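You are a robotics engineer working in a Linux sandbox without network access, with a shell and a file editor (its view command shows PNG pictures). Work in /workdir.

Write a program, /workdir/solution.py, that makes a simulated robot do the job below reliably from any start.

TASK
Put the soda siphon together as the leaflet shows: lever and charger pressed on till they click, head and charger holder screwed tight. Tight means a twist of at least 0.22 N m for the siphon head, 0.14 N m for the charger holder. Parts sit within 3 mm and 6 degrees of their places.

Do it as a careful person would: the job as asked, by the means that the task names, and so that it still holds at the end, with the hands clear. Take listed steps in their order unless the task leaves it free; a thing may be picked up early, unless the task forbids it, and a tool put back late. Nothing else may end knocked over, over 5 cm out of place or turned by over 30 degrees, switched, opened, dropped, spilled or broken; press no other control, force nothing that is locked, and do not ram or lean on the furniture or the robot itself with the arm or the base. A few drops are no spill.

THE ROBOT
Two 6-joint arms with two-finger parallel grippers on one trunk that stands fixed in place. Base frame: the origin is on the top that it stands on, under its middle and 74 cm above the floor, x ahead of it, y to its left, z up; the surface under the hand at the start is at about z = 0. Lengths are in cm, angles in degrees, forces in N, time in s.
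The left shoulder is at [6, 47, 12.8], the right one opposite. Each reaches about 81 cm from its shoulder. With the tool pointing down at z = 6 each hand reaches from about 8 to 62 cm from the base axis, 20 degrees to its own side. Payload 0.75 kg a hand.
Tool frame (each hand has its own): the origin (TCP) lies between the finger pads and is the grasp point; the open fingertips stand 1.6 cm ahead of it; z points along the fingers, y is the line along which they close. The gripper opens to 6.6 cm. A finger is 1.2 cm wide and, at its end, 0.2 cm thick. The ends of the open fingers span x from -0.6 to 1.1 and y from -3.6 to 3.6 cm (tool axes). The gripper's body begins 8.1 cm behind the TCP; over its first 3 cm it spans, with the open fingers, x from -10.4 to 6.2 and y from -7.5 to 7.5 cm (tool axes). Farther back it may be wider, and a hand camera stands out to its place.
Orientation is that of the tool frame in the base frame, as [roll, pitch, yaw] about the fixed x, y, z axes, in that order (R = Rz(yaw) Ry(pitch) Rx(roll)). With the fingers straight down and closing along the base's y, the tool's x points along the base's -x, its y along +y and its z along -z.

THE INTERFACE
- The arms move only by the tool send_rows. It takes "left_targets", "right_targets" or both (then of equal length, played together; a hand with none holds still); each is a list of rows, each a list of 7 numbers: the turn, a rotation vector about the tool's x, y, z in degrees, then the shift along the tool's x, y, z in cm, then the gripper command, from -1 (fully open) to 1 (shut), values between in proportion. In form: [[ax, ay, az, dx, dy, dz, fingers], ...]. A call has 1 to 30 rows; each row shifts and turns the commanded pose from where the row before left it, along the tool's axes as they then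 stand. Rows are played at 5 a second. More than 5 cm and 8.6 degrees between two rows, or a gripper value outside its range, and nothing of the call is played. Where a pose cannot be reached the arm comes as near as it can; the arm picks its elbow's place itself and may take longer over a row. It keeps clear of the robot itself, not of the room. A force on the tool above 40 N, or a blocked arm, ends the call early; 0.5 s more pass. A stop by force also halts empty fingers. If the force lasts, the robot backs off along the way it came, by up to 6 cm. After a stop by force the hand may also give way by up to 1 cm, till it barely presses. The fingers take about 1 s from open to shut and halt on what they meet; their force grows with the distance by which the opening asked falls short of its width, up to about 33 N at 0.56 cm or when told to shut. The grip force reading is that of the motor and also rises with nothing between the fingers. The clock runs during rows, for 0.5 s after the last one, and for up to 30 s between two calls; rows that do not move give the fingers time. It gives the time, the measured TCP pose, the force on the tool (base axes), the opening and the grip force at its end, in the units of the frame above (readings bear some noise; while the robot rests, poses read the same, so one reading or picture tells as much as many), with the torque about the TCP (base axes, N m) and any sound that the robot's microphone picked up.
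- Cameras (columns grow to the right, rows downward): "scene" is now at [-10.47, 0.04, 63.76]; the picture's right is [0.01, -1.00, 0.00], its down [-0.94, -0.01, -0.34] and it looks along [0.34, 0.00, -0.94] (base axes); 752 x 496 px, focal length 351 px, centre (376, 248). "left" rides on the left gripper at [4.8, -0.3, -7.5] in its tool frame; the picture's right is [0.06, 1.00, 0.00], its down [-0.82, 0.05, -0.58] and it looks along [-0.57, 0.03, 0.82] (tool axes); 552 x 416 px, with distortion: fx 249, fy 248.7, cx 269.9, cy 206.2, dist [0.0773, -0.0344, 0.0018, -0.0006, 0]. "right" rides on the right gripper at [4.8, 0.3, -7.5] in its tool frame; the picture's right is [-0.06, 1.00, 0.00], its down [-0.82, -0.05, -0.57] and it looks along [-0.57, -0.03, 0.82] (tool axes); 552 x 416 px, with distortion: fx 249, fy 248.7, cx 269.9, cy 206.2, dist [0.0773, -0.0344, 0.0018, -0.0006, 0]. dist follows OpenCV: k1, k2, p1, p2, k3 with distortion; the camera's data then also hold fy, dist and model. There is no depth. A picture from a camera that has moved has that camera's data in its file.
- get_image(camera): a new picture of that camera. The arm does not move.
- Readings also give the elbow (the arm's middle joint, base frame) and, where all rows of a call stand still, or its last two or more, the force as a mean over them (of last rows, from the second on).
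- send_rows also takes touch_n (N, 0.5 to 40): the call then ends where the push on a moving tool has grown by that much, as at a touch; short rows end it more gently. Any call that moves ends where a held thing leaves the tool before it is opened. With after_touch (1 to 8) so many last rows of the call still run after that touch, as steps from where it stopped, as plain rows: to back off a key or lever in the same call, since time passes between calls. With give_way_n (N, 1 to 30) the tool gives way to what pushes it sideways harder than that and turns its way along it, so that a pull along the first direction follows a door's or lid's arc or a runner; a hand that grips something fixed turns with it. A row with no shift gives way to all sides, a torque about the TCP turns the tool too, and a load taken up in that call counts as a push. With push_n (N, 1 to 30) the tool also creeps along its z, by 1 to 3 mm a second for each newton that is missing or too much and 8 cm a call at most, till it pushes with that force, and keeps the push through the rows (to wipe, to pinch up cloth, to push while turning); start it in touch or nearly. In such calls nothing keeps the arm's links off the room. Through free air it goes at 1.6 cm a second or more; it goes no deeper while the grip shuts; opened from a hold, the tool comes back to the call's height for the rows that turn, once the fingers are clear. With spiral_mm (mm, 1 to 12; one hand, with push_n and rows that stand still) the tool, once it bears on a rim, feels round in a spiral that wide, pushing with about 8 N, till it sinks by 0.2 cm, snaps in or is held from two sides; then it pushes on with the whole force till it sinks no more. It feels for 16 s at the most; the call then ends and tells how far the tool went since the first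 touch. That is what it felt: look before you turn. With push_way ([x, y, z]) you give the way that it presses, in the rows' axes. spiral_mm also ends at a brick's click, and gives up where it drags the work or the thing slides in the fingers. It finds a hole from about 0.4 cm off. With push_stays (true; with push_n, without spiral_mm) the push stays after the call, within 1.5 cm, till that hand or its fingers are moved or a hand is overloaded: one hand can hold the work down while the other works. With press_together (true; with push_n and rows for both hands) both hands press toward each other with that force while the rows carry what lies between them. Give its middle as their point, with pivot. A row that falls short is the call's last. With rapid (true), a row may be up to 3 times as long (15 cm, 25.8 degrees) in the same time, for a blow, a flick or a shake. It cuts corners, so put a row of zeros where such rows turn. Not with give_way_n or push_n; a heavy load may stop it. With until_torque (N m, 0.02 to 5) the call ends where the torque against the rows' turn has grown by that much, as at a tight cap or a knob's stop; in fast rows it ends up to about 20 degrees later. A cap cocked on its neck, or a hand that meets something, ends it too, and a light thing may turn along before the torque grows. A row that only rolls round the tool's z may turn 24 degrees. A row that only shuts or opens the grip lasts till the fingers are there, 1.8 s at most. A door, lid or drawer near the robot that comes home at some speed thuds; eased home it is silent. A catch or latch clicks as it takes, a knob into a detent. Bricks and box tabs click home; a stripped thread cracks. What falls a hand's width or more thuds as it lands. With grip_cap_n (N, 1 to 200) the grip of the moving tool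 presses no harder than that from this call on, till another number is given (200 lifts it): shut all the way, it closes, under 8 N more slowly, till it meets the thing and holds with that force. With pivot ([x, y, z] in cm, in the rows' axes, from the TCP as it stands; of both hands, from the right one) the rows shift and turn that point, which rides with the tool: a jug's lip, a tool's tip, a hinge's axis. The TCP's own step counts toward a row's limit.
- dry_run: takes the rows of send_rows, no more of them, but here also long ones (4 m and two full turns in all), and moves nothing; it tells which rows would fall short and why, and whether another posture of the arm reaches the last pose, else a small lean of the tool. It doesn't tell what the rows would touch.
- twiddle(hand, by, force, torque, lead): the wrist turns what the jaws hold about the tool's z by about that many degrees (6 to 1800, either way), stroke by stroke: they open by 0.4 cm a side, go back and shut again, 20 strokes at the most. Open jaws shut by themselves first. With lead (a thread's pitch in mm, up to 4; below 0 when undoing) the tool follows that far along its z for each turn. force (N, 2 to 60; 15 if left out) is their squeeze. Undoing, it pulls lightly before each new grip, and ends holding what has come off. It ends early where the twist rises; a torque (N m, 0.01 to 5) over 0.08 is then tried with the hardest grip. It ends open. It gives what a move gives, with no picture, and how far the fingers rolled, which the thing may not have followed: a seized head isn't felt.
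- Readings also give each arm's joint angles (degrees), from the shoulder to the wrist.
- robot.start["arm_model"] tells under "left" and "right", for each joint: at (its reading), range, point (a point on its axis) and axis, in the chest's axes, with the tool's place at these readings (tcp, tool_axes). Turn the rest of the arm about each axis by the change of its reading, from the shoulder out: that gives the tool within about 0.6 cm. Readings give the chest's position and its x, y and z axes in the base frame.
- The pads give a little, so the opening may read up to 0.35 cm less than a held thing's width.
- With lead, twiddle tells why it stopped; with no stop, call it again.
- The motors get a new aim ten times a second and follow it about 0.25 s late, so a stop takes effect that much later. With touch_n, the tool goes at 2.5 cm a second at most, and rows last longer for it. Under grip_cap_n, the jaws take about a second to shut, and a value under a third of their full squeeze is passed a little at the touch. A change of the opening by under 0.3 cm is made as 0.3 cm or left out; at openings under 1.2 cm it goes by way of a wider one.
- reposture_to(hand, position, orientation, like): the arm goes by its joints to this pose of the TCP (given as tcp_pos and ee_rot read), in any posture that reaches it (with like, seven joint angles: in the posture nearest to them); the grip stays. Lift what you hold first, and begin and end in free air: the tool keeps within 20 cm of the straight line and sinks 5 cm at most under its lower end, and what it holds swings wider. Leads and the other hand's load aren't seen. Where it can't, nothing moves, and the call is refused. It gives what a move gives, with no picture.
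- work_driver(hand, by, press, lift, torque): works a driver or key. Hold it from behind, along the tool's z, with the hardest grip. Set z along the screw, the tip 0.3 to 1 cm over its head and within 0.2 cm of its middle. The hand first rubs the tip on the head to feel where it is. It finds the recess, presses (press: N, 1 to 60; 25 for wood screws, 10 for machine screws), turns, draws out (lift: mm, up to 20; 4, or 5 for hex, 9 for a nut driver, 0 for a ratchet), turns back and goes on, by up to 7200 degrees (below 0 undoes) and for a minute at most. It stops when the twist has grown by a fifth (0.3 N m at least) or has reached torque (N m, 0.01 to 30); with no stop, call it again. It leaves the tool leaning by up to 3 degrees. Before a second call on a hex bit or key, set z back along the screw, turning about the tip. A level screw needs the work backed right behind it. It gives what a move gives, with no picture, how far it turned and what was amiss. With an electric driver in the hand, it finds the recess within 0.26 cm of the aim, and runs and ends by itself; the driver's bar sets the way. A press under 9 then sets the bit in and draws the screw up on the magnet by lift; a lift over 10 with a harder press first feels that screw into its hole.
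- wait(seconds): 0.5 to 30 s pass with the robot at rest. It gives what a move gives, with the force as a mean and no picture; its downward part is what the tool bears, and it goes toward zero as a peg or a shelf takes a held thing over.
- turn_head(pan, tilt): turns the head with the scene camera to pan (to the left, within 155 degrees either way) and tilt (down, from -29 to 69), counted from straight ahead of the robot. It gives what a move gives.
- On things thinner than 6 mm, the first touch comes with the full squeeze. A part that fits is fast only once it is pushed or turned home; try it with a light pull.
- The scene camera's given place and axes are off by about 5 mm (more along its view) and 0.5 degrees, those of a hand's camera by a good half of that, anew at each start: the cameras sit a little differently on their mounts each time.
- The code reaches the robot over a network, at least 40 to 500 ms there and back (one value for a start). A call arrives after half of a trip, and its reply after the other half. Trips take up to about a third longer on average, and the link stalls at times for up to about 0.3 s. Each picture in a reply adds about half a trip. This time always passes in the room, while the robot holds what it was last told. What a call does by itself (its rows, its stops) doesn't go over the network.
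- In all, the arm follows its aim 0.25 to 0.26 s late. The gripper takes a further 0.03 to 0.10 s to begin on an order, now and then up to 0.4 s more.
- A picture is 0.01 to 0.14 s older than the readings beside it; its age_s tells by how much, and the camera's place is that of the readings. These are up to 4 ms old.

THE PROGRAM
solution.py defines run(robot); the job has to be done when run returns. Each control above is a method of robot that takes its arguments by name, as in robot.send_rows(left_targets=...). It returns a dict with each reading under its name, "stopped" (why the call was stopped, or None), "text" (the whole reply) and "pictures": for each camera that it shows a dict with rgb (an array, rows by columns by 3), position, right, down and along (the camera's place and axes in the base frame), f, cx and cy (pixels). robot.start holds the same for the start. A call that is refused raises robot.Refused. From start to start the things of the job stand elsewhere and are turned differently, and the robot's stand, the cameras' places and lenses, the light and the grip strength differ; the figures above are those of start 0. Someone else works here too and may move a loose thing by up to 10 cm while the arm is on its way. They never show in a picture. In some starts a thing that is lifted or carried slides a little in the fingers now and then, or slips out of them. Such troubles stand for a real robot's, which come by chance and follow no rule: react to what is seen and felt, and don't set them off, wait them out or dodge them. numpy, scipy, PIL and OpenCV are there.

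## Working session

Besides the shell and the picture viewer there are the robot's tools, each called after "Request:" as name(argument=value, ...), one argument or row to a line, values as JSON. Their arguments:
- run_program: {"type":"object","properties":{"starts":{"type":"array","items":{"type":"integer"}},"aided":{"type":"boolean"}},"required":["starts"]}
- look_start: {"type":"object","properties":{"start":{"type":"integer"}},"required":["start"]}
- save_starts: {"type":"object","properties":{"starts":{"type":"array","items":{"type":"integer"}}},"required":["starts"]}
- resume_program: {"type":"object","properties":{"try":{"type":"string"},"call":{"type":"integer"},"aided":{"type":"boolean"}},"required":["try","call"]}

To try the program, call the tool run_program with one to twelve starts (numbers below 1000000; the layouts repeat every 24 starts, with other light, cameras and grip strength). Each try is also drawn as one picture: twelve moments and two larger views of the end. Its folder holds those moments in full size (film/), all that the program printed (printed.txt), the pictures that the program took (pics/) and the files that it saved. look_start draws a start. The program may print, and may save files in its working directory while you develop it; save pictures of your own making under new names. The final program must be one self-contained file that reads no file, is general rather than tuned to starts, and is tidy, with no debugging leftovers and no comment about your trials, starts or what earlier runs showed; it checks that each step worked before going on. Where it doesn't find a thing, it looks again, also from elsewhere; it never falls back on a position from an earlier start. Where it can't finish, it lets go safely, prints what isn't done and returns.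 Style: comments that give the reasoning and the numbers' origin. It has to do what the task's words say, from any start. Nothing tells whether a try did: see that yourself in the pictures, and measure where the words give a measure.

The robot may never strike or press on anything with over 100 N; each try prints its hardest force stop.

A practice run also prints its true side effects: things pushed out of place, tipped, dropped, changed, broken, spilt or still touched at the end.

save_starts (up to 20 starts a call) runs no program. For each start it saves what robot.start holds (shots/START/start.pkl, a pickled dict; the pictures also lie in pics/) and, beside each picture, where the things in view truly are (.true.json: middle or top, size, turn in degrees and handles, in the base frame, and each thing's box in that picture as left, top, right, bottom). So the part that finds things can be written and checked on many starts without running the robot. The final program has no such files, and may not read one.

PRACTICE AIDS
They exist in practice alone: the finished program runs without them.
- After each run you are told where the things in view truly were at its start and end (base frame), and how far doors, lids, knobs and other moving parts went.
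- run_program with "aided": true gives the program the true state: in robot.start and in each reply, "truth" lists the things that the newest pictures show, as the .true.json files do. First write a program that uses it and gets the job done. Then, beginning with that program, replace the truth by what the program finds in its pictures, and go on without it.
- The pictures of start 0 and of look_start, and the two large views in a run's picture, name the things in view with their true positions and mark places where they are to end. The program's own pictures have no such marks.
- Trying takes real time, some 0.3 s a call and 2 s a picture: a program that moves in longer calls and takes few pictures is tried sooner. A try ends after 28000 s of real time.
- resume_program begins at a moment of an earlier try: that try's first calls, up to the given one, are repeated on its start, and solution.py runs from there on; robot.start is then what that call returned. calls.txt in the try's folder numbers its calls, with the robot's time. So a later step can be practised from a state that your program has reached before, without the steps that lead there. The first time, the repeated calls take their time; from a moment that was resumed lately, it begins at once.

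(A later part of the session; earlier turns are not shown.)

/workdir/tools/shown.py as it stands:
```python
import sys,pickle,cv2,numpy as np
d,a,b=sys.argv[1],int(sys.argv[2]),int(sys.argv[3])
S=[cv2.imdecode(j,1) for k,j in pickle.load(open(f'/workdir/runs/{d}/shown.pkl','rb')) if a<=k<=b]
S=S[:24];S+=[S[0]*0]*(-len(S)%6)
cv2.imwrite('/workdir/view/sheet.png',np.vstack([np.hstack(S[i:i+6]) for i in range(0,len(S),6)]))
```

```bash
cd /workdir && awk '$1>=400 && $1<=570' runs/081_start251/log.txt | grep -v "review\|creep" | cut -c1-170;  awk '$1>=55 && $1<=101' runs/081_start251/log.txt | grep -v "review\|^    \|creep" | cut -c1-170
```

```text
401 sighted lever 0.82 [-0.01  0.01 -0.01  0.    0.    0.02]
401 sighted lever 0.89 [-0.01 -0.   -0.01 -0.    0.   -0.02]
407 grip lever 1.51 32.80
409 in hand lever 0.78 0.78 0.78 [ 0.01 -0.   -0.05 -0.02 -0.06  0.04] [ 0.06  0.01 -0.13  0.01  0.44  0.04]
411 in hand lever 0.62 0.40 0.77 [ 0.    0.    0.    0.02 -0.02 -0.02] [ 0.22  0.01 -0.05  0.08 18.46  0.06]
411 vantages [[0.0, 2.5, 0.0], [0.0, -2.5, 0.0]] [392.53 376.34]
413 in hand lever 0.82 0.76 0.77 [ 0.    0.   -0.   -0.01  0.04  0.01] [ 0.01  0.   -0.01 -0.08  0.02 -0.08]
415 in hand lever 0.84 0.76 0.77 [ 0.    0.   -0.    0.02  0.03  0.03] [ 0.02  0.   -0.05  0.1   0.18  0.2 ]
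416 sighted head 0.80 [ 0.18 -0.25  0.01 -0.    0.   -2.74]
427 lowered lever [-0.    0.35] 0.88 [0.02 0.34] [ 2.1  -0.49 -0.12]
432 lowered lever [0. 0.] 0.90 [0.18 0.03] [ 0.58 -0.04 -0.1 ]
438 lowered lever [-0.02  0.  ] 0.85 [ 0.04 -0.07] [ 0.99  0.13 -0.02]
444 lowered lever [-0.04  0.06] 0.79 [0.02 0.03] [1.05 0.13 0.12]
450 lowered lever [-0.12  0.02] 0.77 [ 0.05 -0.01] [ 0.81 -0.07  0.09]
455 lowered lever [ 0.1  -0.06] 0.94 [ 0.3  -0.11] [0.86 0.09 0.14]
463 lowered lever [-0.14 -0.04] 0.73 [-0.14 -0.08] [ 1.4  -0.19  0.08]
468 lowered lever [ 0.08 -0.06] 0.90 [ 0.25 -0.08] [ 0.71  0.22 -0.15]
473 lowered lever [ 0.06 -0.1 ] 0.88 [ 0.18 -0.11] [ 0.77 -0.11 -0.16]
483 lowered lever [-0.18  0.02] 0.57 [-0.17  0.02] [ 1.82 -0.26 -0.13]
488 lowered lever [ 0.04 -0.02] 0.91 [ 0.25 -0.07] [ 0.86  0.25 -0.02]
494 lowered lever [ 0.04 -0.02] 0.80 [ 0.05 -0.01] [ 0.95 -0.15 -0.16]
499 lowered lever [ 0.02 -0.02] 0.81 [ 0.17 -0.1 ] [ 0.63  0.21 -0.01]
505 lowered lever [-0.02 -0.14] 0.83 [ 0.03 -0.13] [ 0.99 -0.09 -0.23]
511 lowered lever [-0.02 -0.04] 0.79 [ 0.09 -0.12] [0.94 0.31 0.12]
523 lowered lever [-0.24  0.  ] 0.56 [-0.24  0.  ] [ 2.32 -0.25 -0.2 ]
528 lowered lever [-0.16  0.12] 0.80 [-0.01  0.1 ] [0.54 0.2  0.08]
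528 SETBACK the lever does not go in
532 SAVE 6_1
532 STEP place lever 1112.30
534 in hand lever 0.69 0.25 0.64 [ 0.   -0.    0.    0.01 -0.05 -0.04] [ 0.09 -0.    0.04 -0.18  2.67  0.04]
534 vantages [[0.0, 2.5, 0.0], [0.0, -2.5, 0.0]] [348.92 334.88]
536 in hand lever 0.66 0.58 0.60 [-0.    0.    0.   -0.09  0.05  0.03] [-0.04  0.    0.04 -0.34 -1.92 -0.18]
538 in hand lever 0.72 0.70 0.67 [-0.03  0.    0.01 -0.1  -1.71 -0.1 ] [-0.02 -0.    0.05 -0.22 -0.24 -0.06]
539 sighted head 0.70 [-0.03  0.12 -0.02 -0.    0.   -0.15]
547 lowered lever [-0.    0.35] 0.89 [0.05 0.34] [ 1.25 -0.07  0.12]
553 lowered lever [0. 0.] 0.83 [ 0.06 -0.03] [0.71 0.31 0.14]
562 lowered lever [-0.1 -0. ] 0.34 [-0.02  0.01] [ 0.96 -0.    0.08]
563 in hand lever 0.72 0.65 0.67 [ 0.    0.   -0.    0.02  0.03  0.02] [-0.    0.    0.01 -0.17 -0.05 -0.05]
567 seated lever 0.55 [ 0.07  0.04  0.15 -0.66  0.49 -4.74]
569 SAVE 5_0
569 STEP press lever 1172.70
569 steady 2.29 right [ 53.1   34.53 113.84 -67.16 -77.9   25.97]
 55 SAVE 11_0
 55 STEP place neck tube 117.80
 55 outlook 
 55 move bottle 28.97 [ 3.6 13.2  0. ]
 55 take bottle 0.80 left [ 68.22  21.47  65.97   7.2   92.23 -93.9 ] [ 0. -0. -1.] (0, 0, 10.2)
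 58 sighted bottle 0.57 [ 0.04  0.04  0.01 -0.    0.    0.  ]
 60 sighted bottle 0.47 [-0.04  0.01 -0.04  0.   -0.   -0.  ]
 60 sighted bottle 0.53 [ 0.02  0.    0.02 -0.    0.    0.  ]
 80 grip bottle 6.14 33.00
 81 lane 28
 87 slid 6.01
 91 plumb 0.34 [-0.4   0.03  0.  ] [12.89  6.49  0.92] [8.47 6.88 0.  ]
 93 plumb 0.68 [-0.17  0.    0.  ] [14.49  6.81  0.56] [12.83  6.81  0.  ]
 95 plumb 0.66 [-0.04  0.    0.  ] [14.71  6.85  0.16] [14.42  6.94  0.  ]
 99 sighted bottle 0.55 [ 0.41 -0.25 -0.01  0.    0.    0.  ]
101 SETBACK the bottle had to be set down on the way
```

```bash
cd /workdir && awk '$1>=103 && $1<=175' runs/081_start264/log.txt | grep -v "review\|^    " | cut -c1-170; grep -h " lane " runs/0{72,81}_start*/log.txt | awk '{printf $3" "}'; python3 tools/shown.py 081_start264 116 175
```

```text
103 take neck tube 7.12 left [124.32  -0.15 117.02 -21.49  71.86 117.78] [-0.38  0.   -0.92] (0, 0, 4.7)
105 sighted neck tube 0.00 [0. 0. 0. 0. 0. 0.]
105 SETBACK the neck tube is not where it was
116 find neck tube 0.73 [-9.24 19.46  1.01] [-0.91  0.4   0.08]
116 SAVE 11_1
116 STEP place neck tube 314.00
116 relay neck tube 10.59 [ -3.6 -13.2   0. ]
116 take neck tube 2.55 left [140.7    6.53 114.43 -16.37  67.83 -55.51] [-0.92  0.   -0.38] (0, 0, 4.7)
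119 sighted neck tube 0.45 [-0.13 -0.    0.02 -0.   -0.    0.18]
121 sighted neck tube 0.55 [ 0.01  0.02  0.05 -0.   -0.    0.27]
121 sighted neck tube 0.51 [-0.01 -0.01 -0.02 -0.   -0.   -0.13]
123    creep [ 0.21 -0.04 -0.6 ] 0.00 [ 0.09 -0.11 -0.1 ] 0.63
124    creep [ 0.04 -0.09 -0.35] 0.00 [ 0.02 -0.04 -0.14] 0.39
125    creep [-0.    0.01 -0.13] 0.00 [ 0.03  0.02 -0.09] 0.42
126    creep [ 0.02  0.04 -0.05] 0.00 [ 0.08 -0.14 -0.07] 0.52
127 grip neck tube 1.93 22.40
127 SETBACK the fingers missed the neck tube
142 find neck tube 0.80 [-13.73  21.26   1.06] [ 0.92 -0.38  0.08]
142 SAVE 11_2
142 STEP place neck tube 412.30
142 relay neck tube 10.63 [ -3.6 -13.2   0. ]
142 take neck tube 2.63 left [107.77  -0.26 121.93  16.17  60.04  77.21] [-0.95  0.   -0.31] (0, 0, 4.7)
144 sighted neck tube 0.72 [-0.03 -0.02 -0.09  0.    0.    0.  ]
146 sighted neck tube 0.72 [ 0.01 -0.   -0.04  0.    0.   -0.08]
146 sighted neck tube 0.66 [ 0.01  0.   -0.13  0.    0.    0.05]
148    creep [-0.16  0.04 -0.69] 0.00 [ 0.04  0.13 -0.06] 1.10
149    creep [-0.1  -0.02 -0.48] 0.00 [-0.    0.15  0.03] 0.10
150    creep [ 0.04 -0.   -0.17] 0.00 [-0.03  0.13 -0.04] 0.47
151    creep [ 0.03  0.01 -0.03] 0.00 [-0.03  0.16 -0.02] 0.97
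152 grip neck tube 2.58 22.80
154 in hand neck tube 0.55 0.55 0.67 [ 0.02  0.04 -0.26  0.08  1.1  -0.17] [ 0.04 -0.   -0.13 -0.16 -2.19  0.43]
156 in hand neck tube 0.47 0.25 0.44 [ 0.16  0.01 -0.02 -0.09 -0.27  0.37] [-0.36  0.01 -0.   -0.18 -4.61  0.39]
158    creep [ 0.08 -0.04 -1.58] 0.06 [ 0.18 -0.05  0.19] -0.29
159    creep [ 0.06 -0.05 -1.36] 0.01 [ 0.14 -0.03  0.18] -0.12
160    creep [-0.07 -0.02 -0.86] 0.00 [-0.17  0.15  0.19] 0.03
161    creep [-0.08  0.03 -0.44] 0.00 [-0.34  0.25  0.17] -0.34
162    creep [ 0.06 -0.02 -0.15] 0.00 [-0.47  0.35  0.11] -0.28
163    creep [ 0.08 -0.01 -0.13] 0.06 [-0.34  0.29  0.07] -0.80
164    creep [ 0.07 -0.   -0.02] 0.02 [-0.21  0.22  0.04] -0.07
168 sighted neck tube 0.57 [ 0.11 -0.05 -0.02  0.    0.    0.  ]
173 SAVE 11_3
173 STEP place neck tube 525.10
173 take neck tube 3.06 right [106.98   4.15 108.96  -2.83  69.52 -43.22] [ 0.02 -0.   -1.  ] (0, 0, 4.7)
35 15 0 20 31 23 14 57 17 28 35 15 0 20 30 23 
```

View /workdir/view/sheet.png

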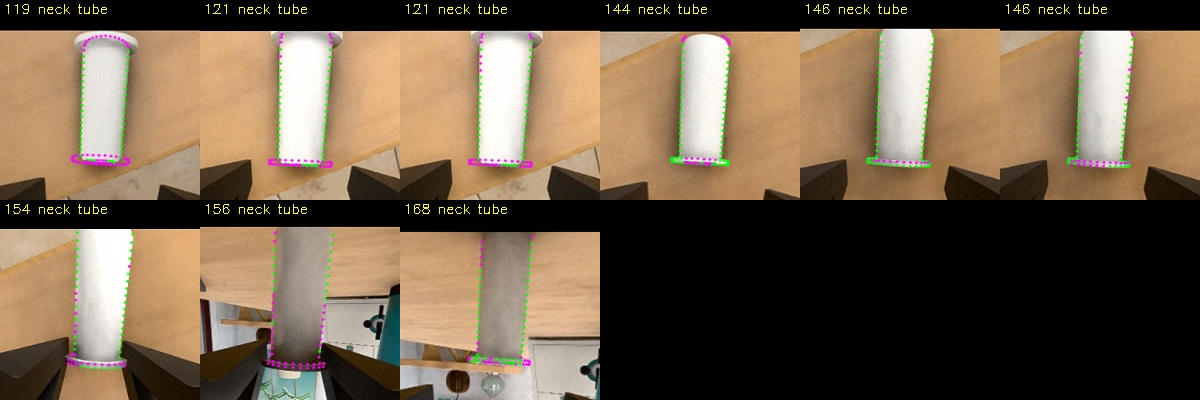

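```bash
cd /workdir; ls; wc -l src/*.py; cat src/g_find.py
```

```text
__pycache__
bak
exp
pics
runs
shots
solution.py
src
start0
tools
view
    78 src/a_geo.py
   137 src/b_shape.py
    93 src/c_kin.py
   125 src/d_body.py
   363 src/e_arm.py
   226 src/f_view.py
   146 src/g_find.py
   109 src/h_calib.py
   163 src/i_grasp.py
   257 src/j_cell.py
   238 src/k_hand.py
   262 src/l_place.py
   134 src/m_fasten.py
    83 src/n_job.py
  2414 total


# ---------------------------------------------------------------- finding parts

def ring(radius, z, x=0.0):
    return [(x + a, b, z) for a, b in hoop(radius, 4)]


def rod(a, b, count=4):
    return list(np.linspace(a, b, count))


# Points of each part that show the same paint from whichever side it is seen.
MARKS = {
    "bottle": {"teal": ring(1.5, 3) + ring(1.5, 7) + ring(2, 12)},
    "block": {"birch": [(x, y, 3) for x in (-8.5, -3, 3, 8.5) for y in (-2.6, 2.6)]},
    "dip tube": {"grey": ring(0.8, 13.9), "pale": rod((0, 0, 5), (0, 0, 11))},
    "head": {"black": [(0, -3, 3.45), (0, -4.2, 3.3), (0, -5, 2.1)], "gold": ring(0.75, 4.6, SOCKET), "white": ring(1, 4.5)},
    "holder": {"black": ring(0.8, 0.8) + ring(0.8, 3.5) + ring(0.8, 6.2)},
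    "charger": {"gold": rod((0, 0, 0.4), (0, 0, 1.5), 2) + ring(0.5, 3) + ring(0.5, 5.8)},
    "lever": {"black": ring(0.5, 0.8) + rod((0.4, 1.5, 1.35), (0.4, 4.8, 0.4), 3)
                       + rod((-0.4, 1.5, 1.35), (-0.4, 4.8, 0.4), 3)},
    "neck tube": {"white": ring(1.1, 4.8), "pale": ring(0.6, 0.8) + ring(0.6, 2.5)},
    "gasket": {"red": ring(1, 0.6)},
}
ROUND = ("bottle", "flank", "neck tube", "dip tube", "gasket", "charger", "holder")


def resting(name, tilt=0, side=0):
    """The part's pose on the table, its middle over the origin, when it is tipped by tilt toward this side of its own."""
    R = rot(tilt * Y) @ rot(-side * Z)
    return pose(-(R @ SHAPES[name].centre) * (1, 1, 0) - (SHAPES[name].quads @ R[2]).min() * Z, R)


# How each part may lie: first as it is laid out, then as it may end up after a fall. The latter are the stable faces of
# its convex hull.
RESTS = {name: [resting(name)] for name in MARKS}
RESTS["dip tube"] = [pose(0.6 * Z), resting("dip tube", 85.8)]
RESTS["neck tube"] += [resting("neck tube", 85.3), resting("neck tube", 180)]
RESTS["head"] += [resting("head", *way) for way in ((53, -30), (97, 77), (97, -162), (137, -151), (139, 83), (155, -68))]
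RESTS["charger"] = [resting("charger", 90)]
RESTS["holder"] = [resting("holder", 90), resting("holder"), resting("holder", 180)]


def as_it_lies(name, T):
    return resting(name, angle_between(T[2, :3], Z), heading(-T[2, :3]))


def fallen(name, T):
    return bool(abs(T[2, 2] - RESTS[name][0][2, 2]) > 0.1)


def pivots(name, T):
    """Whether the part is round and stands on an end, so that its turn on the table is all one."""
    return name in ROUND and abs(T[2, 2]) > 0.9


GRID = np.mgrid[-30:46:0.6, -54:54:0.6, 0:1].transpose(1, 2, 3, 0)[:, :, 0]


def agreement(views, paint, height):
    """A map of the table: the mean amount of this paint at this height, over the views that see the spot."""
    points, total, count = GRID.reshape(-1, 3) + height * Z, 0, 0.3
    for view in views:
        if round(height) not in view.maps:
            view.maps[round(height)] = view.sees(points)
        seen = view.maps[round(height)]
        total, count = total + seen * view.amount(paint, view.project(points)), count + seen
    return (total / count).reshape(GRID.shape[:2])


def search(name, rest, views, things):
    """Likely poses of the part on the table: where the views agree on its paint, then where on all its marks."""
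    marks = [(paint, apply(rest, np.array(points, float)), 1 / len(MARKS[name])) for paint, points in MARKS[name].items()]
    paint, anchor = marks[0][0], marks[0][1].mean(0)
    around = np.c_[hoop(1.3, 12).clip(-1, 1) * (np.ptp(apply(rest, HULL[name]), axis=0)[:2] / 2 + 1), [anchor[2]] * 12]
    marks.append((paint, around, -1))
    grid = GRID + anchor[2] * Z
    others = [solid for thing in things.items() if thing[0] not in (name, "block") for solid in placed(*thing)]
    taken = distance(STAND + others, grid)
    votes, size = agreement(views, paint, anchor[2]), 3 if name in ("block", "bottle") else 1
    votes = cv2.GaussianBlur(votes, (0, 0), size) - cv2.GaussianBlur(votes, (0, 0), 4 * size)
    votes *= ramp(cv2.GaussianBlur(agreement(views, "wood", 0), (0, 0), 9), 0.15, 0.4) * (taken > 0.9)
    peaks = np.argwhere((votes == cv2.dilate(votes, np.ones((7, 7)))) & (votes > 0.05))
    turns = np.arange(0, 360, 360 if pivots(name, rest) else 10)
    shifts = np.mgrid[-1:1:13j, -1:1:13j, 0:1].reshape(3, -1).T * np.clip(np.ptp(marks[0][1][:, :2]) / 2, 1.2, 4)
    found = []
    for peak in peaks[np.argsort(-votes[tuple(peaks.T)])][:10]:
        spot = grid[tuple(peak)]
        T = pose((spot + shifts)[:, None], spin(Z, turns * 1.0)) @ pose(-anchor)
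        near = [view for view in views if view.sees(spot[None])[0]]
        merit = sum(weight * view.amount(paint, view.project(apply(T, points))).mean(-1)
                    for view in near for paint, points, weight in marks) / (len(near) + 0.3)
        if near:
            # The marks hardly tell a part's two ends apart, so the best of the opposite turns is tried too.
            first = merit.max(0).argmax()
            for k in {first, np.where(abs(wrap(turns - turns[first])) > 120, merit.max(0), -1).argmax()}:
                found.append((merit[:, k].max(), T[merit[:, k].argmax(), k] @ rest))
    return [T for merit, T in sorted(found, key=lambda pair: -pair[0])[:5] if merit > 0.2]


def nearest(name, T, views):
    """The six closest of the views that show the part at this pose."""
    points = apply(T, HULL[name])
    return sorted((view for view in views if view.sees(points).mean() > 0.15),
                  key=lambda view: norm(view.eye - points.mean(0)))[:6]


def on_table(name, T, views, things, shift=0.5):
    """Fit a part that rests on the table or on the bottle. Its lean is then known, but for a head that has fallen over."""
    yaw, lean = 0.01 if pivots(name, T) else 6, 3 if name == "head" and fallen(name, T) else 0.01
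    others = [thing for thing in things.items() if thing[0] != name]
    return fit(SHAPES[name], T, nearest(name, T, views), (shift, shift, 0.1, lean, lean, yaw), others,
               pose(apply(T, SHAPES[name].centre)))


def end_for_end(T, views, things):
    """The holder's pose turned end for end, its share, and how strongly the views speak for it (above 0: more than for
    T). The closed end is rounded and ribbed; the ribs run on past the middle, so the stripes there are that end's."""
    (T, share), (other, rival) = (on_table("holder", P, views, things, 0.2) for P in (T, T @ pose(7 * Z, rot(180 * X))))
    around, z = np.meshgrid(np.radians(np.arange(0, 360, 7.5)), np.r_[1.7:2.4:6j, 3.2:3.8:6j, 4.6:5.3:6j])
    normals = np.stack([np.cos(around), np.sin(around), 0 * z], -1)
    points, unlike = apply(T, 1.33 * normals + z[..., None] * Z), np.full(2, 1e-9)
    for view in views:
        facing = (normals @ T[:3, :3].T * unit(view.eye - points)).sum(-1) > 0.6
        seen = (facing & view.sees(points.reshape(-1, 3)).reshape(z.shape)).all(0)
        grey = np.log(sample(view.rgb, view.project(points)).mean(-1) + 10).reshape(3, 6, -1).mean(1)
        stripes = np.roll(grey, 1, 1) - np.roll(grey, -1, 1)
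        unlike += (abs(stripes[::2] - stripes[1]) * seen).sum(1) / norm(view.eye - T[:3, 3]) ** 2
    return other, rival, 10 * (rival - share) + np.log(unlike[1] / unlike[0])   # each term is about 1 in a clear case


def find(name, views, things):
    """The part's best pose in these views, and its share. Unless it is seen to lie as laid out, all rests are tried."""
    best, taken = (None, 0.0), STAND + [solid for thing in things.items() if thing[0] != name for solid in placed(*thing)]
    for k, rest in enumerate(RESTS[name]):
        for T in search(name, rest, views, things):
            T, share = on_table(name, T, views, things)
            if share > best[1] and distance(taken if k else STAND, apply(T, HULL[name])).min() > -0.5:
                best = T, share
        if k == 0 and best[1] > 0.45:
            break
    if name == "holder" and best[1]:
        T, share, odds = end_for_end(best[0], views, things)
        best = (T, share) if odds > 0 else best
    return best
```

```bash
cd /workdir; cat src/b_shape.py | sed -n 60,137p; cat tools/off.py; ls runs | tail -5; ls runs/081* | head -30
```

```text
        mid, a, b = self.mid[pick], a[pick], b[pick]
        run = self.run[pick] * np.where(a, 1, -1)[:, None]
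        out = unit(np.cross(run, eye - mid))
        inner = paint[np.where(a, self.left[pick], self.right[pick])]
        outer = np.where(a & b, paint[self.right[pick]], "")
        seen = ~self.hides(eye, mid + 0.02 * out * (outer == "")[:, None])
        return mid[seen], run[seen], out[seen], inner[seen], outer[seen]


def lathe(profile, paint, at=(0, 0, 0), sides=32):
    """A skin of revolution; the profile (radius, height) runs from the bottom outward, up, and inward."""
    r, z = np.array(profile, float).T[:, :, None]
    a = np.arange(sides) * 2 * np.pi / sides
    r = r * (1 + 0.33 * (np.pi / sides) ** 2)  # the polygon's mean radius is the circle's
    return np.stack([r * np.cos(a), r * np.sin(a), z + 0 * a], -1) + at, paint


def sweep(path, section, paint):
    """A skin with closed ends along a path in the y-z plane; section holds (along x, across) for its corners."""
    path = np.array(path, float)
    ways = unit(np.diff(path, axis=0))
    across = np.cross(unit(np.r_[ways[:1], ways[:-1] + ways[1:], ways[-1:]]), X)
    section = np.array(section, float)
    rings = path[:, None] + section[:, :1] * X + section[:, 1:] * across[:, None]
    return np.r_[rings[:1] * 0 + path[0], rings, rings[:1] * 0 + path[-1]], paint


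def oblong(a, b):
    return np.array([(1, -1), (1, 1), (-1, 1), (-1, -1)]) * (a / 2, b / 2)


def box(size, foot, paint):
    return sweep([foot, np.add(foot, size[2] * Z)], oblong(*size[:2]), paint)


def slabs(sections, paint):
    """A skin along y with closed ends; each section holds y, the width, and the heights of its bottom and top."""
    rings = np.array([[(-w / 2, y, low), (-w / 2, y, high), (w / 2, y, high), (w / 2, y, low)]
                      for y, w, low, high in sections])
    ends = rings * 0 + rings.mean(1, keepdims=True)
    return np.r_[ends[:1], rings, ends[-1:]], paint


def hoop(radius, sides=12):
    a = np.arange(sides) * 2 * np.pi / sides
    return radius * np.c_[np.cos(a), np.sin(a)]


# The parts as measured in close pictures, each upright as it is in the finished siphon, origin under its axis.
# Faces painted "any" mirror their surroundings or lie in shade; their edges are not looked for.
SOCKET = 3.42
BOTTLE = [(0, 0), (3.1, 0), (3.1, 0.9), (3, 0.9), (3, 11), (2.93, 11.95), (2.49, 13), (1.44, 13.55), (1.44, 15.4),
          (1.15, 15.4), (1.15, 12), (0, 12)]
SHAPES = {
    "bottle": Shape(lathe(BOTTLE, "any black any any any any any any white any any"), grain=0.3),
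    # The same by its glossy flank, which is less exact, but shows whatever has been put on the neck.
    "flank": Shape(lathe(BOTTLE, "any black any teal teal teal teal any any any any"), grain=0.4),
    "mouth": Shape(lathe([(1.44, 15), (1.44, 15.4), (1.15, 15.4), (1.15, 15)], "any white any")),
    "neck tube": Shape(lathe([(0.73, 0), (1, 0), (1, 4.66), (1.39, 4.66), (1.39, 4.8), (0.73, 4.8), (0.73, 0)],
                             "pale pale pale white white any")),
    "dip tube": Shape(lathe([(0, 0), (0.39, 0), (0.39, 13), (0.65, 13.75), (1.37, 13.75), (1.37, 13.95), (0.48, 13.95),
                             (0.48, 15.3), (0, 15.3)], "pale pale grey grey grey grey grey grey"), grain=0.4),
    "gasket": Shape(lathe([(0.56, 0), (1.34, 0), (1.34, 0.8), (0.56, 0.8), (0.56, 0)], "red")),
    "head": Shape(lathe([(0, 0), (2.05, 0), (2.05, 2.4), (1.82, 4.3), (1, 4.5), (0, 4.6)], "chrome"),
                  lathe([(0, 2.6), (1.15, 2.6), (1.15, 3.6), (0.94, 3.6), (0.94, 4.67), (0.54, 4.67), (0.54, 3.6),
                         (0, 3.6)], "any any any gold gold any any", SOCKET * X, 24),
                  box((1, 1.5, 1), (2.2, 0, 2.6), "any"), box((0.78, 0.78, 1.1), (0, 0, 4.4), "any"),
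                  sweep([(0, -1.7, 3.46), (0, -4.15, 3.39), (0, -5.47, 1.33)], hoop(0.53), "black")),
    "lever": Shape(slabs([(-0.78, 1.56, 0, 1.52), (-0.68, 1.56, 0, 1.63), (0.78, 1.56, 0, 1.63), (0.79, 1.56, 1.04, 1.63),
                          (1.2, 1.56, 1.04, 1.63), (1.3, 1.38, 1.18, 1.63), (5.16, 1.38, 0.07, 0.52),
                          (5.28, 1.38, 0.45, 0.49)], "black")),
    "charger": Shape(lathe([(0, 0), (0.42, 0), (0.42, 1.02), (0.89, 2.02), (0.89, 6.08), (0.65, 6.37), (0, 6.5)],
                           "gold", sides=24)),
    "holder": Shape(lathe([(0, 6), (1, 6), (1, 0), (1.31, 0), (1.35, 6.45), (1.14, 7), (0, 7)],
                          "black black black black black any", sides=24)),
    "block": Shape(box((19, 7, 3), (0, 0, 0), "any any birch"), grain=0.5),
    "leaflet": Shape(sweep([(0, 0, 0.1), (0, 15, 26.2)], oblong(42, 0.3), "paper"), grain=1.5),
}
import sys;sys.path.insert(0,'/workdir/tools')
from lib import *
_n,_s=note,show
exec(open('/workdir/exp/dev.py').read());note,show=_n,_s
class Dummy: pass
def state(path): return load(Dummy(),'/workdir/runs/'+path)
class Replay:
    """gives back the recorded replies in order"""
    class Refused(Exception): pass
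    def __init__(s,d,first=0):
        s.C=pickle.load(open(f'/workdir/runs/{d}/calls.pkl','rb'));s.k=first;s.start=s.C[first][2]
    def __getattr__(s,n):
        def g(**k):
            s.k+=1;assert s.C[s.k][0]==n,(s.k,n,s.C[s.k][0]);return s.C[s.k][2]
        return g
def at(job,d,k):
    """put the job's arms where they were at recorded call k, and take that picture if it is one"""
    R=Replay(d,k-1);job.robot=R
    for a in job.arms: a.robot=R;a.read([c[2] for c in R.C[:k+1] if 'left_tcp_pos' in c[2]][-1])
    if R.C[k][0]=='get_image':
        c=R.C[k][1]['camera'];return job.look(None if c=='scene' else job.arms[c=='right'])
081_start261
081_start262
081_start263
081_start264
081_start265
runs/081_start246:
calls.pkl
calls.txt
film
film.png
log.txt
pics
printed.txt
shown.pkl
solution.py
state_10_0.pkl
state_11_0.pkl
state_1_0.pkl
state_2_0.pkl
state_3_0.pkl
state_4_0.pkl
state_4_1.pkl
state_5_0.pkl
state_6_0.pkl
state_7_0.pkl
state_8_0.pkl
state_9_0.pkl

runs/081_start251:
calls.pkl
calls.txt
film
film.png
log.txt
pics
```

```bash
cd /workdir; cat src/j_cell.py
```

```text
# ---------------------------------------------------------------- the workplace

# Where the left hand looks from at the start (the right one mirrors it): x, y, z, azimuth, tilt, roll. The poses turn
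# every joint, for the calibration, and their pictures cover the table on that side.
SURVEY = ((17, 9, 23, 60, 0, 0), (-6, 24, 23, 0, 0, 0), (8, 24, 25, -15, 35, 0), (12, 28, 24, 0, 0, 0),
          (19, 9, 23, -40, 0, 0), (15, 15, 24, -110, 30, -60), (-6, 20, 23, -90, 0, 0), (9, 20, 24, -135, 0, 0),
          (0, 24, 25, -110, 40, 120), (16, 13, 26, -60, 45, 180), (22, 30, 24, 175, 0, 0), (22, 26, 24, -90, 0, 0))
TALLEST = 16.5   # of the loose parts: the dip tube in its block
SURE = 0.3       # a part counts as seen when this share of its outline lies on edges; the right pose gives 0.5 to 0.9


def table_under(things):
    """Spots that are surely on the table: well inside the hull of all that stands on it, the robot included. Colour
    would not tell, as a floor may look like wood."""
    feet = np.concatenate([apply(T, HULL[name]) for name, T in things.items()])
    sides = ConvexHull(np.r_[feet[feet[:, 2] < 3, :2], hoop(10.4) + (6, 47), hoop(10.4) + (6, -47), hoop(5)]).equations
    spots = GRID[::2, ::2].reshape(-1, 3)
    return spots[(spots[:, :2] @ sides[:, :2].T + sides[:, 2]).max(1) < -2]


class Cell:
    """The two arms, the cameras, and what is known of the things on the table."""

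    def __init__(self, robot):
        self.robot, self.sounds = robot, []
        self.arms = left, right = Arm(robot, "left", self.sounds), Arm(robot, "right", self.sounds)
        left.other, right.other = right, left
        self.things, self.table, self.wood, self.head_error = {}, None, {}, np.zeros(6)
        self.fitted, self.fast = [], set()   # the parts that are on the bottle, and those of them made fast
        self.missing = {}                    # things to look for, each with its last pose if it has one
        self.steadying = None                # the arm that holds the bottle still
        self.arranged, self.attempts = False, 0

    def free_arms(self):
        return [arm for arm in self.arms if not arm.load and arm is not self.steadying]

    def look(self, arm=None):
        """A new view from this arm's camera, or from the head's."""
        camera = arm.hand if arm else "scene"
        view = View(self.robot.get_image(camera=camera)["pictures"][camera], self.arms, arm)
        view.wood = self.wood.get(camera)
        view.camera = view.camera if arm else nudge(view.given, self.head_error)
        return view

    def park(self, arm, **options):
        side = SIDE[arm.hand]
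        q = arm.joints(pose((27, 44 * side, 29), aimed(-20 * side, 0)), 1)
        if abs(q - arm.q).max() > 5:
            arm.travel(q, self.things, **options)

    def get_clear(self, arm, way, far):
        """Straight along way by about far, or as much as brings the hand and what it holds into the clear."""
        lengths = np.arange(1.0, 17)
        q = arm.joints(pose(lengths[:, None] * way) @ arm.tool)
        room = np.where(((q > LOW) & (q < HIGH)).all(1), arm.clearance(np.nan_to_num(q), self.things), -99).clip(max=1.4)
        open_ = np.logical_and.accumulate(room > np.maximum.accumulate(room) - 0.5)   # not past anything else
        arm.slide(pose(lengths[(room - 0.05 * abs(lengths - far))[open_].argmax()] * way) @ arm.tool, pace=0.9)

    def let_go(self):
        """Free the hand that holds the bottle still."""
        arm, self.steadying = self.steadying, None
        if arm:
            arm.grip(OPEN)
            self.get_clear(arm, -arm.tool[:3, 2], 6)
            self.park(arm)

    def tour(self, arm):
        side, views, arm.opening = SIDE[arm.hand], [], OPEN
        for x, y, z, azimuth, tilt, roll in SURVEY:
            q = arm.joints(pose((x, side * y, z), aimed(side * azimuth, tilt, side * roll)), 1)
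            if in_range(q) and arm.clearance(q[None], self.things, floor=TALLEST)[0] > 2:
                arm.travel(q, self.things, floor=TALLEST)
                views.append(self.look(arm))
        self.park(arm, floor=TALLEST)
        return views

    def survey(self):
        """Look the table over with all three cameras, calibrate them, and find the things."""
        self.robot.turn_head(pan=0, tilt=69)
        scene = self.look()
        scene.wood = self.wood["scene"] = np.median(scene.table_colours(), 0)
        self.things["leaflet"] = find_leaflet(scene)
        self.park(self.arms[1], floor=TALLEST)
        views = []
        for arm in self.arms:
            own = self.tour(arm)
            self.wood[arm.hand] = np.median(np.concatenate([view.table_colours() for view in own]), 0)
            for view in own:
                view.wood = self.wood[arm.hand]
            arm.mount = true_mount(own)
            views += own
        views.append(self.look())
        calibration = Calibration(self.arms, views)
        for name in MARKS:
            self.relocate(name, views)
        calibration.ground(self.things)
        self.head_error = calibration.head
        self.things["leaflet"] = find_leaflet(views[-1])
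        for name in MARKS:
            if not (name in self.things and self.sighted(name, views) or self.relocate(name, views)):
                self.missing[name] = self.things.pop(name, None)
        self.table = table_under(self.things)

    def mark(self, name):
        """The part by which a thing is recognised: the bottle's neck is hidden by whatever has been put on it."""
        return (["bottle"] + self.fitted)[:5][-1] if name == "bottle" else name

    def update(self, name, T):
        """Take note of a part's pose. The bottle and the parts on it move as one."""
        siphon = ["bottle"] + self.fitted
        if name in siphon and name in self.things:
            old = self.things[name]
            step = pose(T[:3, 3] * (1, 1, 0), rot(gap(old, T)[5] * Z)) @ pose(-old[:3, 3] * (1, 1, 0))
            self.things.update({part: step @ self.things[part] for part in siphon})
        self.things[name] = T
        for part in self.fitted:
            self.things.setdefault(part, seat_of(part, self.things))

    def sighted(self, name, views, shift=0.4):
        """Whether the thing is seen about where it is thought to be; if so, its pose is made more exact."""
        part = self.mark(name)
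        T, share = on_table(part, self.things[part], views, self.things, shift)
        note("sighted", part, share, gap(self.things[part], T))
        show(views[-1], part, T, list(without(self.things, part).items()), len(views) < 5)
        if share > SURE:
            self.update(part, T)
        return share > SURE

    def confirm(self, name, views, shift=0.4):
        if not self.sighted(name, views, shift):
            self.missing[name] = self.things[name]
            raise Setback(f"the {name} is not where it was")

    def seated(self, name, last, views):
        """Whether the part, last known at that pose, is seen to rest on its seat; if so, it counts as put on."""
        step, seat = STEPS[name], seat_of(name, self.things)
        seat = pose(seat[:3, 3], rot(heading(last[:3, 0]) * Z)) if name == "head" else seat
        T, share = fit(SHAPES[name], pose(0.6 * step.rest * (name != "neck tube") * Z) @ seat, nearest(name, seat, views),
                       (0.12, 0.12, 0.25, 2, 2, 0.01 if name in ROUND else 5), list(without(self.things, name).items()))
        off, least = gap(seat, T), SURE
        if name == "neck tube":   # the bottle's bare mouth looks much like its flange, so it has to fit better than that
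            least = max(least, on_table("mouth", self.things["bottle"], views, {}, 0.2)[1] + 0.1)
        note("seated", name, share, off)
        show(views[-1], name, T, list(without(self.things, name).items()))
        if share > least and off[2] < step.most and norm(off[3:5]) < 10:
            self.things[name] = nudge(seat, off * (0, 0, 1, 0, 0, 1))
            self.fitted.append(name)
        return name in self.fitted

    def lose(self, name):
        self.fitted.remove(name)
        self.missing[name] = self.things[name]

    def relocate(self, name, views):
        """Search the whole of these views for a thing on the table. Look-alikes reach a share of 0.3."""
        T, share = find(name, views, self.things)
        note("find", name, share, T is not None and T[:3, 3], T is not None and T[:3, 2])
        if share > 0.4:
            self.update(name, T)
        return share > 0.4

    def turned(self, head, views):
        """The head's pose at the turn that fits best. Its dome is round and fits at any, so all have to be tried."""
        others = without(self.things, *list(STEPS)[3:])
        fits = [on_table("head", head @ turn(yaw * Z), views, others, 0.2) for yaw in range(0, 360, 15)]
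        note("turned", np.array([share for T, share in fits]))
        return fits[np.argmax([share + 0.05 * (k == 0) for k, (_, share) in enumerate(fits)])][0]

    def retrace(self, views):
        """Search these views for the bottle's flank. Half of that mirrors the table, so half the share will do."""
        loose, old = without(self.things, "bottle", *self.fitted, *self.missing), self.things.get("bottle", pose())
        for T in search("bottle", RESTS["bottle"][0], views, loose)[:2]:
            T, share = on_table("flank", T, views, loose, 0.8)
            note("retrace", share, gap(old, T)[:3])
            if share > SURE / 2:
                self.update("bottle", nudge(old, gap(old, T) * (1, 1, 0, 0, 0, 0)))
                self.arranged &= norm(gap(old, T)[:2]) < 1
                if "head" in self.fitted:
                    self.update("head", self.turned(self.things["head"], views))
                return True
        return False

    def by_seat(self, name):
        """Whether this missing part is the next to go on, and was last known close to its seat."""
        last, due = self.missing[name], [name] == list(STEPS)[len(self.fitted):][:1]
        return due and last is not None and "bottle" in self.things and norm((last - self.things["bottle"])[:2, 3]) < 7

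    def recognise(self, name, views):
        """Whether the missing thing is somewhere in these views."""
        top = self.mark(name)
        if top != name:
            if not self.retrace(views):
                return False
            if not self.sighted(name, views) and top not in self.fast and len(self.missing) == 1:
                self.lose(top)   # the bottle is there, but not what was put on it last
            return True
        if self.by_seat(name) and self.retrace(views):   # it may be on its seat after all, and the bottle have shifted
            last = pose(seat_of(name, self.things)[:3, 3] + 0.5 * Z, rot(heading(self.missing[name][:3, 0]) * Z))
            if self.seated(name, self.turned(last, views) if name == "head" else last, views):
                return True
        return self.relocate(name, views)

    def look_round(self, spot):
        """Views of this spot from three sides."""
        arm = min(self.free_arms(), key=lambda arm: norm(spot - shoulder(arm.hand)))
        views, arm.opening = [], OPEN
        azimuth, tilt, far = np.mgrid[0:360:20, 0:41:20, 23:33:9].reshape(3, -1)
        tools = pose(spot, aimed(azimuth, tilt)) @ pose(2.5 * X - far[:, None] * Z)
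        starts, costs = postures(arm, tools[:, None], self.things, 2, floor=TALLEST)
        for third in np.split(np.arange(len(tools)), 3):
            k = third[(costs + tilt / 20 + far / 10)[third].argmin()]
            if costs[k] < np.inf:
                arm.travel(starts[k], self.things, floor=TALLEST)
                views.append(self.look(arm))
        self.park(arm, floor=TALLEST)
        return views

    def seek(self, name):
        """Look for a thing: first round its last place, then over the whole table."""
        last, views = self.missing[name], []
        for everywhere in (False, True):
            if everywhere or not self.free_arms():
                self.let_go()
            if everywhere:
                views += [view for arm in self.free_arms() for view in self.tour(arm)]
            elif last is not None:
                views += self.look_round(last[:3, 3] * (1, 1, 0) + 8 * Z * (name == "bottle" or self.by_seat(name)))
            views.append(self.look())
            if self.recognise(name, views):
                del self.missing[name]
                self.arranged &= name != "bottle"
                return
        raise Setback(f"the {name} is nowhere to be seen")

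    def review(self):
        """See from the head's camera whether all things are still in their places, and look for those that are not."""
        view = self.look()
        for name in without(self.things, "leaflet", *self.fitted, *["bottle"] * bool(self.steadying)):
            part = self.mark(name)
            T, others = self.things[part], list(without(self.things, part).items())
            if view.outline(SHAPES[part], T, others)[3].sum() > 35:
                share = fit(SHAPES[part], T, [view], (0.25, 0.25, 0.1, 0.01, 0.01, 2), others)[1]
                note("   review", part, share)
                if share < 0.4 * SURE:
                    self.missing[name] = self.things[name]
        for name in MARKS:
            if name in self.missing:
                self.seek(name)

    def free_spots(self, name, least=1.5):
        """Spots of the table where the part would have at least this much room round it, and how much that is."""
        spots, others = self.table, without(self.things, name, *self.fitted)
        room = distance(STAND + [s for thing in others.items() for s in placed(*thing)], spots + 0.7 * Z)
        room -= norm(apply(RESTS[name][0], HULL[name])[:, :2], axis=1).max()
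        return spots[room > least], room[room > least]
```

```bash
cd /workdir; export OMP_NUM_THREADS=1 OPENBLAS_NUM_THREADS=1; grep -n -i "neck tube" runs/081_start264/log.txt | head -40; cat runs/081_start264/printed.txt; ls runs/081_start264
```

```text
10: 54 find neck tube 0.88 [-2.96 17.35 -0.03] [-0.  0.  1.]
19: 54 sighted neck tube 0.89 [-0.02  0.07  0.04 -0.   -0.   -0.  ]
28: 55    review neck tube 0.75
31: 55 STEP place neck tube 125.30
81:103 take neck tube 7.12 left [124.32  -0.15 117.02 -21.49  71.86 117.78] [-0.38  0.   -0.92] (0, 0, 4.7)
82:105 sighted neck tube 0.00 [0. 0. 0. 0. 0. 0.]
83:105 SETBACK the neck tube is not where it was
90:107    review neck tube 0.00
93:116 find neck tube 0.73 [-9.24 19.46  1.01] [-0.91  0.4   0.08]
95:116 STEP place neck tube 314.00
96:116 relay neck tube 10.59 [ -3.6 -13.2   0. ]
97:116 take neck tube 2.55 left [140.7    6.53 114.43 -16.37  67.83 -55.51] [-0.92  0.   -0.38] (0, 0, 4.7)
98:119 sighted neck tube 0.45 [-0.13 -0.    0.02 -0.   -0.    0.18]
99:121 sighted neck tube 0.55 [ 0.01  0.02  0.05 -0.   -0.    0.27]
100:121 sighted neck tube 0.51 [-0.01 -0.01 -0.02 -0.   -0.   -0.13]
105:127 grip neck tube 1.93 22.40
106:127 SETBACK the fingers missed the neck tube
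113:133    review neck tube 0.60
116:142 find neck tube 0.80 [-13.73  21.26   1.06] [ 0.92 -0.38  0.08]
118:142 STEP place neck tube 412.30
119:142 relay neck tube 10.63 [ -3.6 -13.2   0. ]
120:142 take neck tube 2.63 left [107.77  -0.26 121.93  16.17  60.04  77.21] [-0.95  0.   -0.31] (0, 0, 4.7)
121:144 sighted neck tube 0.72 [-0.03 -0.02 -0.09  0.    0.    0.  ]
122:146 sighted neck tube 0.72 [ 0.01 -0.   -0.04  0.    0.   -0.08]
123:146 sighted neck tube 0.66 [ 0.01  0.   -0.13  0.    0.    0.05]
128:152 grip neck tube 2.58 22.80
129:154 in hand neck tube 0.55 0.55 0.67 [ 0.02  0.04 -0.26  0.08  1.1  -0.17] [ 0.04 -0.   -0.13 -0.16 -2.19  0.43]
130:156 in hand neck tube 0.47 0.25 0.44 [ 0.16  0.01 -0.02 -0.09 -0.27  0.37] [-0.36  0.01 -0.   -0.18 -4.61  0.39]
138:168 sighted neck tube 0.57 [ 0.11 -0.05 -0.02  0.    0.    0.  ]
147:173    review neck tube 0.83
149:173 STEP place neck tube 525.10
150:173 take neck tube 3.06 right [106.98   4.15 108.96  -2.83  69.52 -43.22] [ 0.02 -0.   -1.  ] (0, 0, 4.7)
151:176 sighted neck tube 0.90 [-0.1   0.05 -0.02  0.    0.   -0.  ]
152:178 sighted neck tube 0.84 [ 0.02  0.02  0.03  0.    0.   -0.  ]
153:178 sighted neck tube 0.88 [-0.   -0.01 -0.    0.    0.   -0.  ]
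157:183 grip neck tube 2.62 22.50
158:185 in hand neck tube 0.74 0.74 0.75 [-0.09 -0.02 -0.1   0.23 -0.45  0.03] [ 0.   -0.   -0.01  0.03 -0.08  0.04]
159:187 in hand neck tube 0.73 0.68 0.69 [ 0.01  0.   -0.01 -0.02 -0.05 -0.  ] [ 0.01 -0.   -0.05  0.08 -0.25  0.03]
161:189 in hand neck tube 0.77 0.81 0.81 [-0.    0.   -0.01 -0.01 -0.14 -0.  ] [ 0.    0.   -0.02 -0.01 -0.16  0.04]
162:191 in hand neck tube 0.76 0.72 0.74 [ 0.   -0.   -0.01  0.07 -0.05  0.  ] [ 0.   -0.01 -0.04  0.12 -0.29  0.02]
Setback: the neck tube is not where it was
Setback: the fingers missed the neck tube
The siphon is put together.
calls.pkl
calls.txt
film
film.png
log.txt
pics
printed.txt
shown.pkl
solution.py
state_10_0.pkl
state_11_0.pkl
state_11_1.pkl
state_11_2.pkl
state_11_3.pkl
state_1_0.pkl
state_2_0.pkl
state_3_0.pkl
state_4_0.pkl
state_4_1.pkl
state_5_0.pkl
state_6_0.pkl
state_7_0.pkl
state_8_0.pkl
state_9_0.pkl
```

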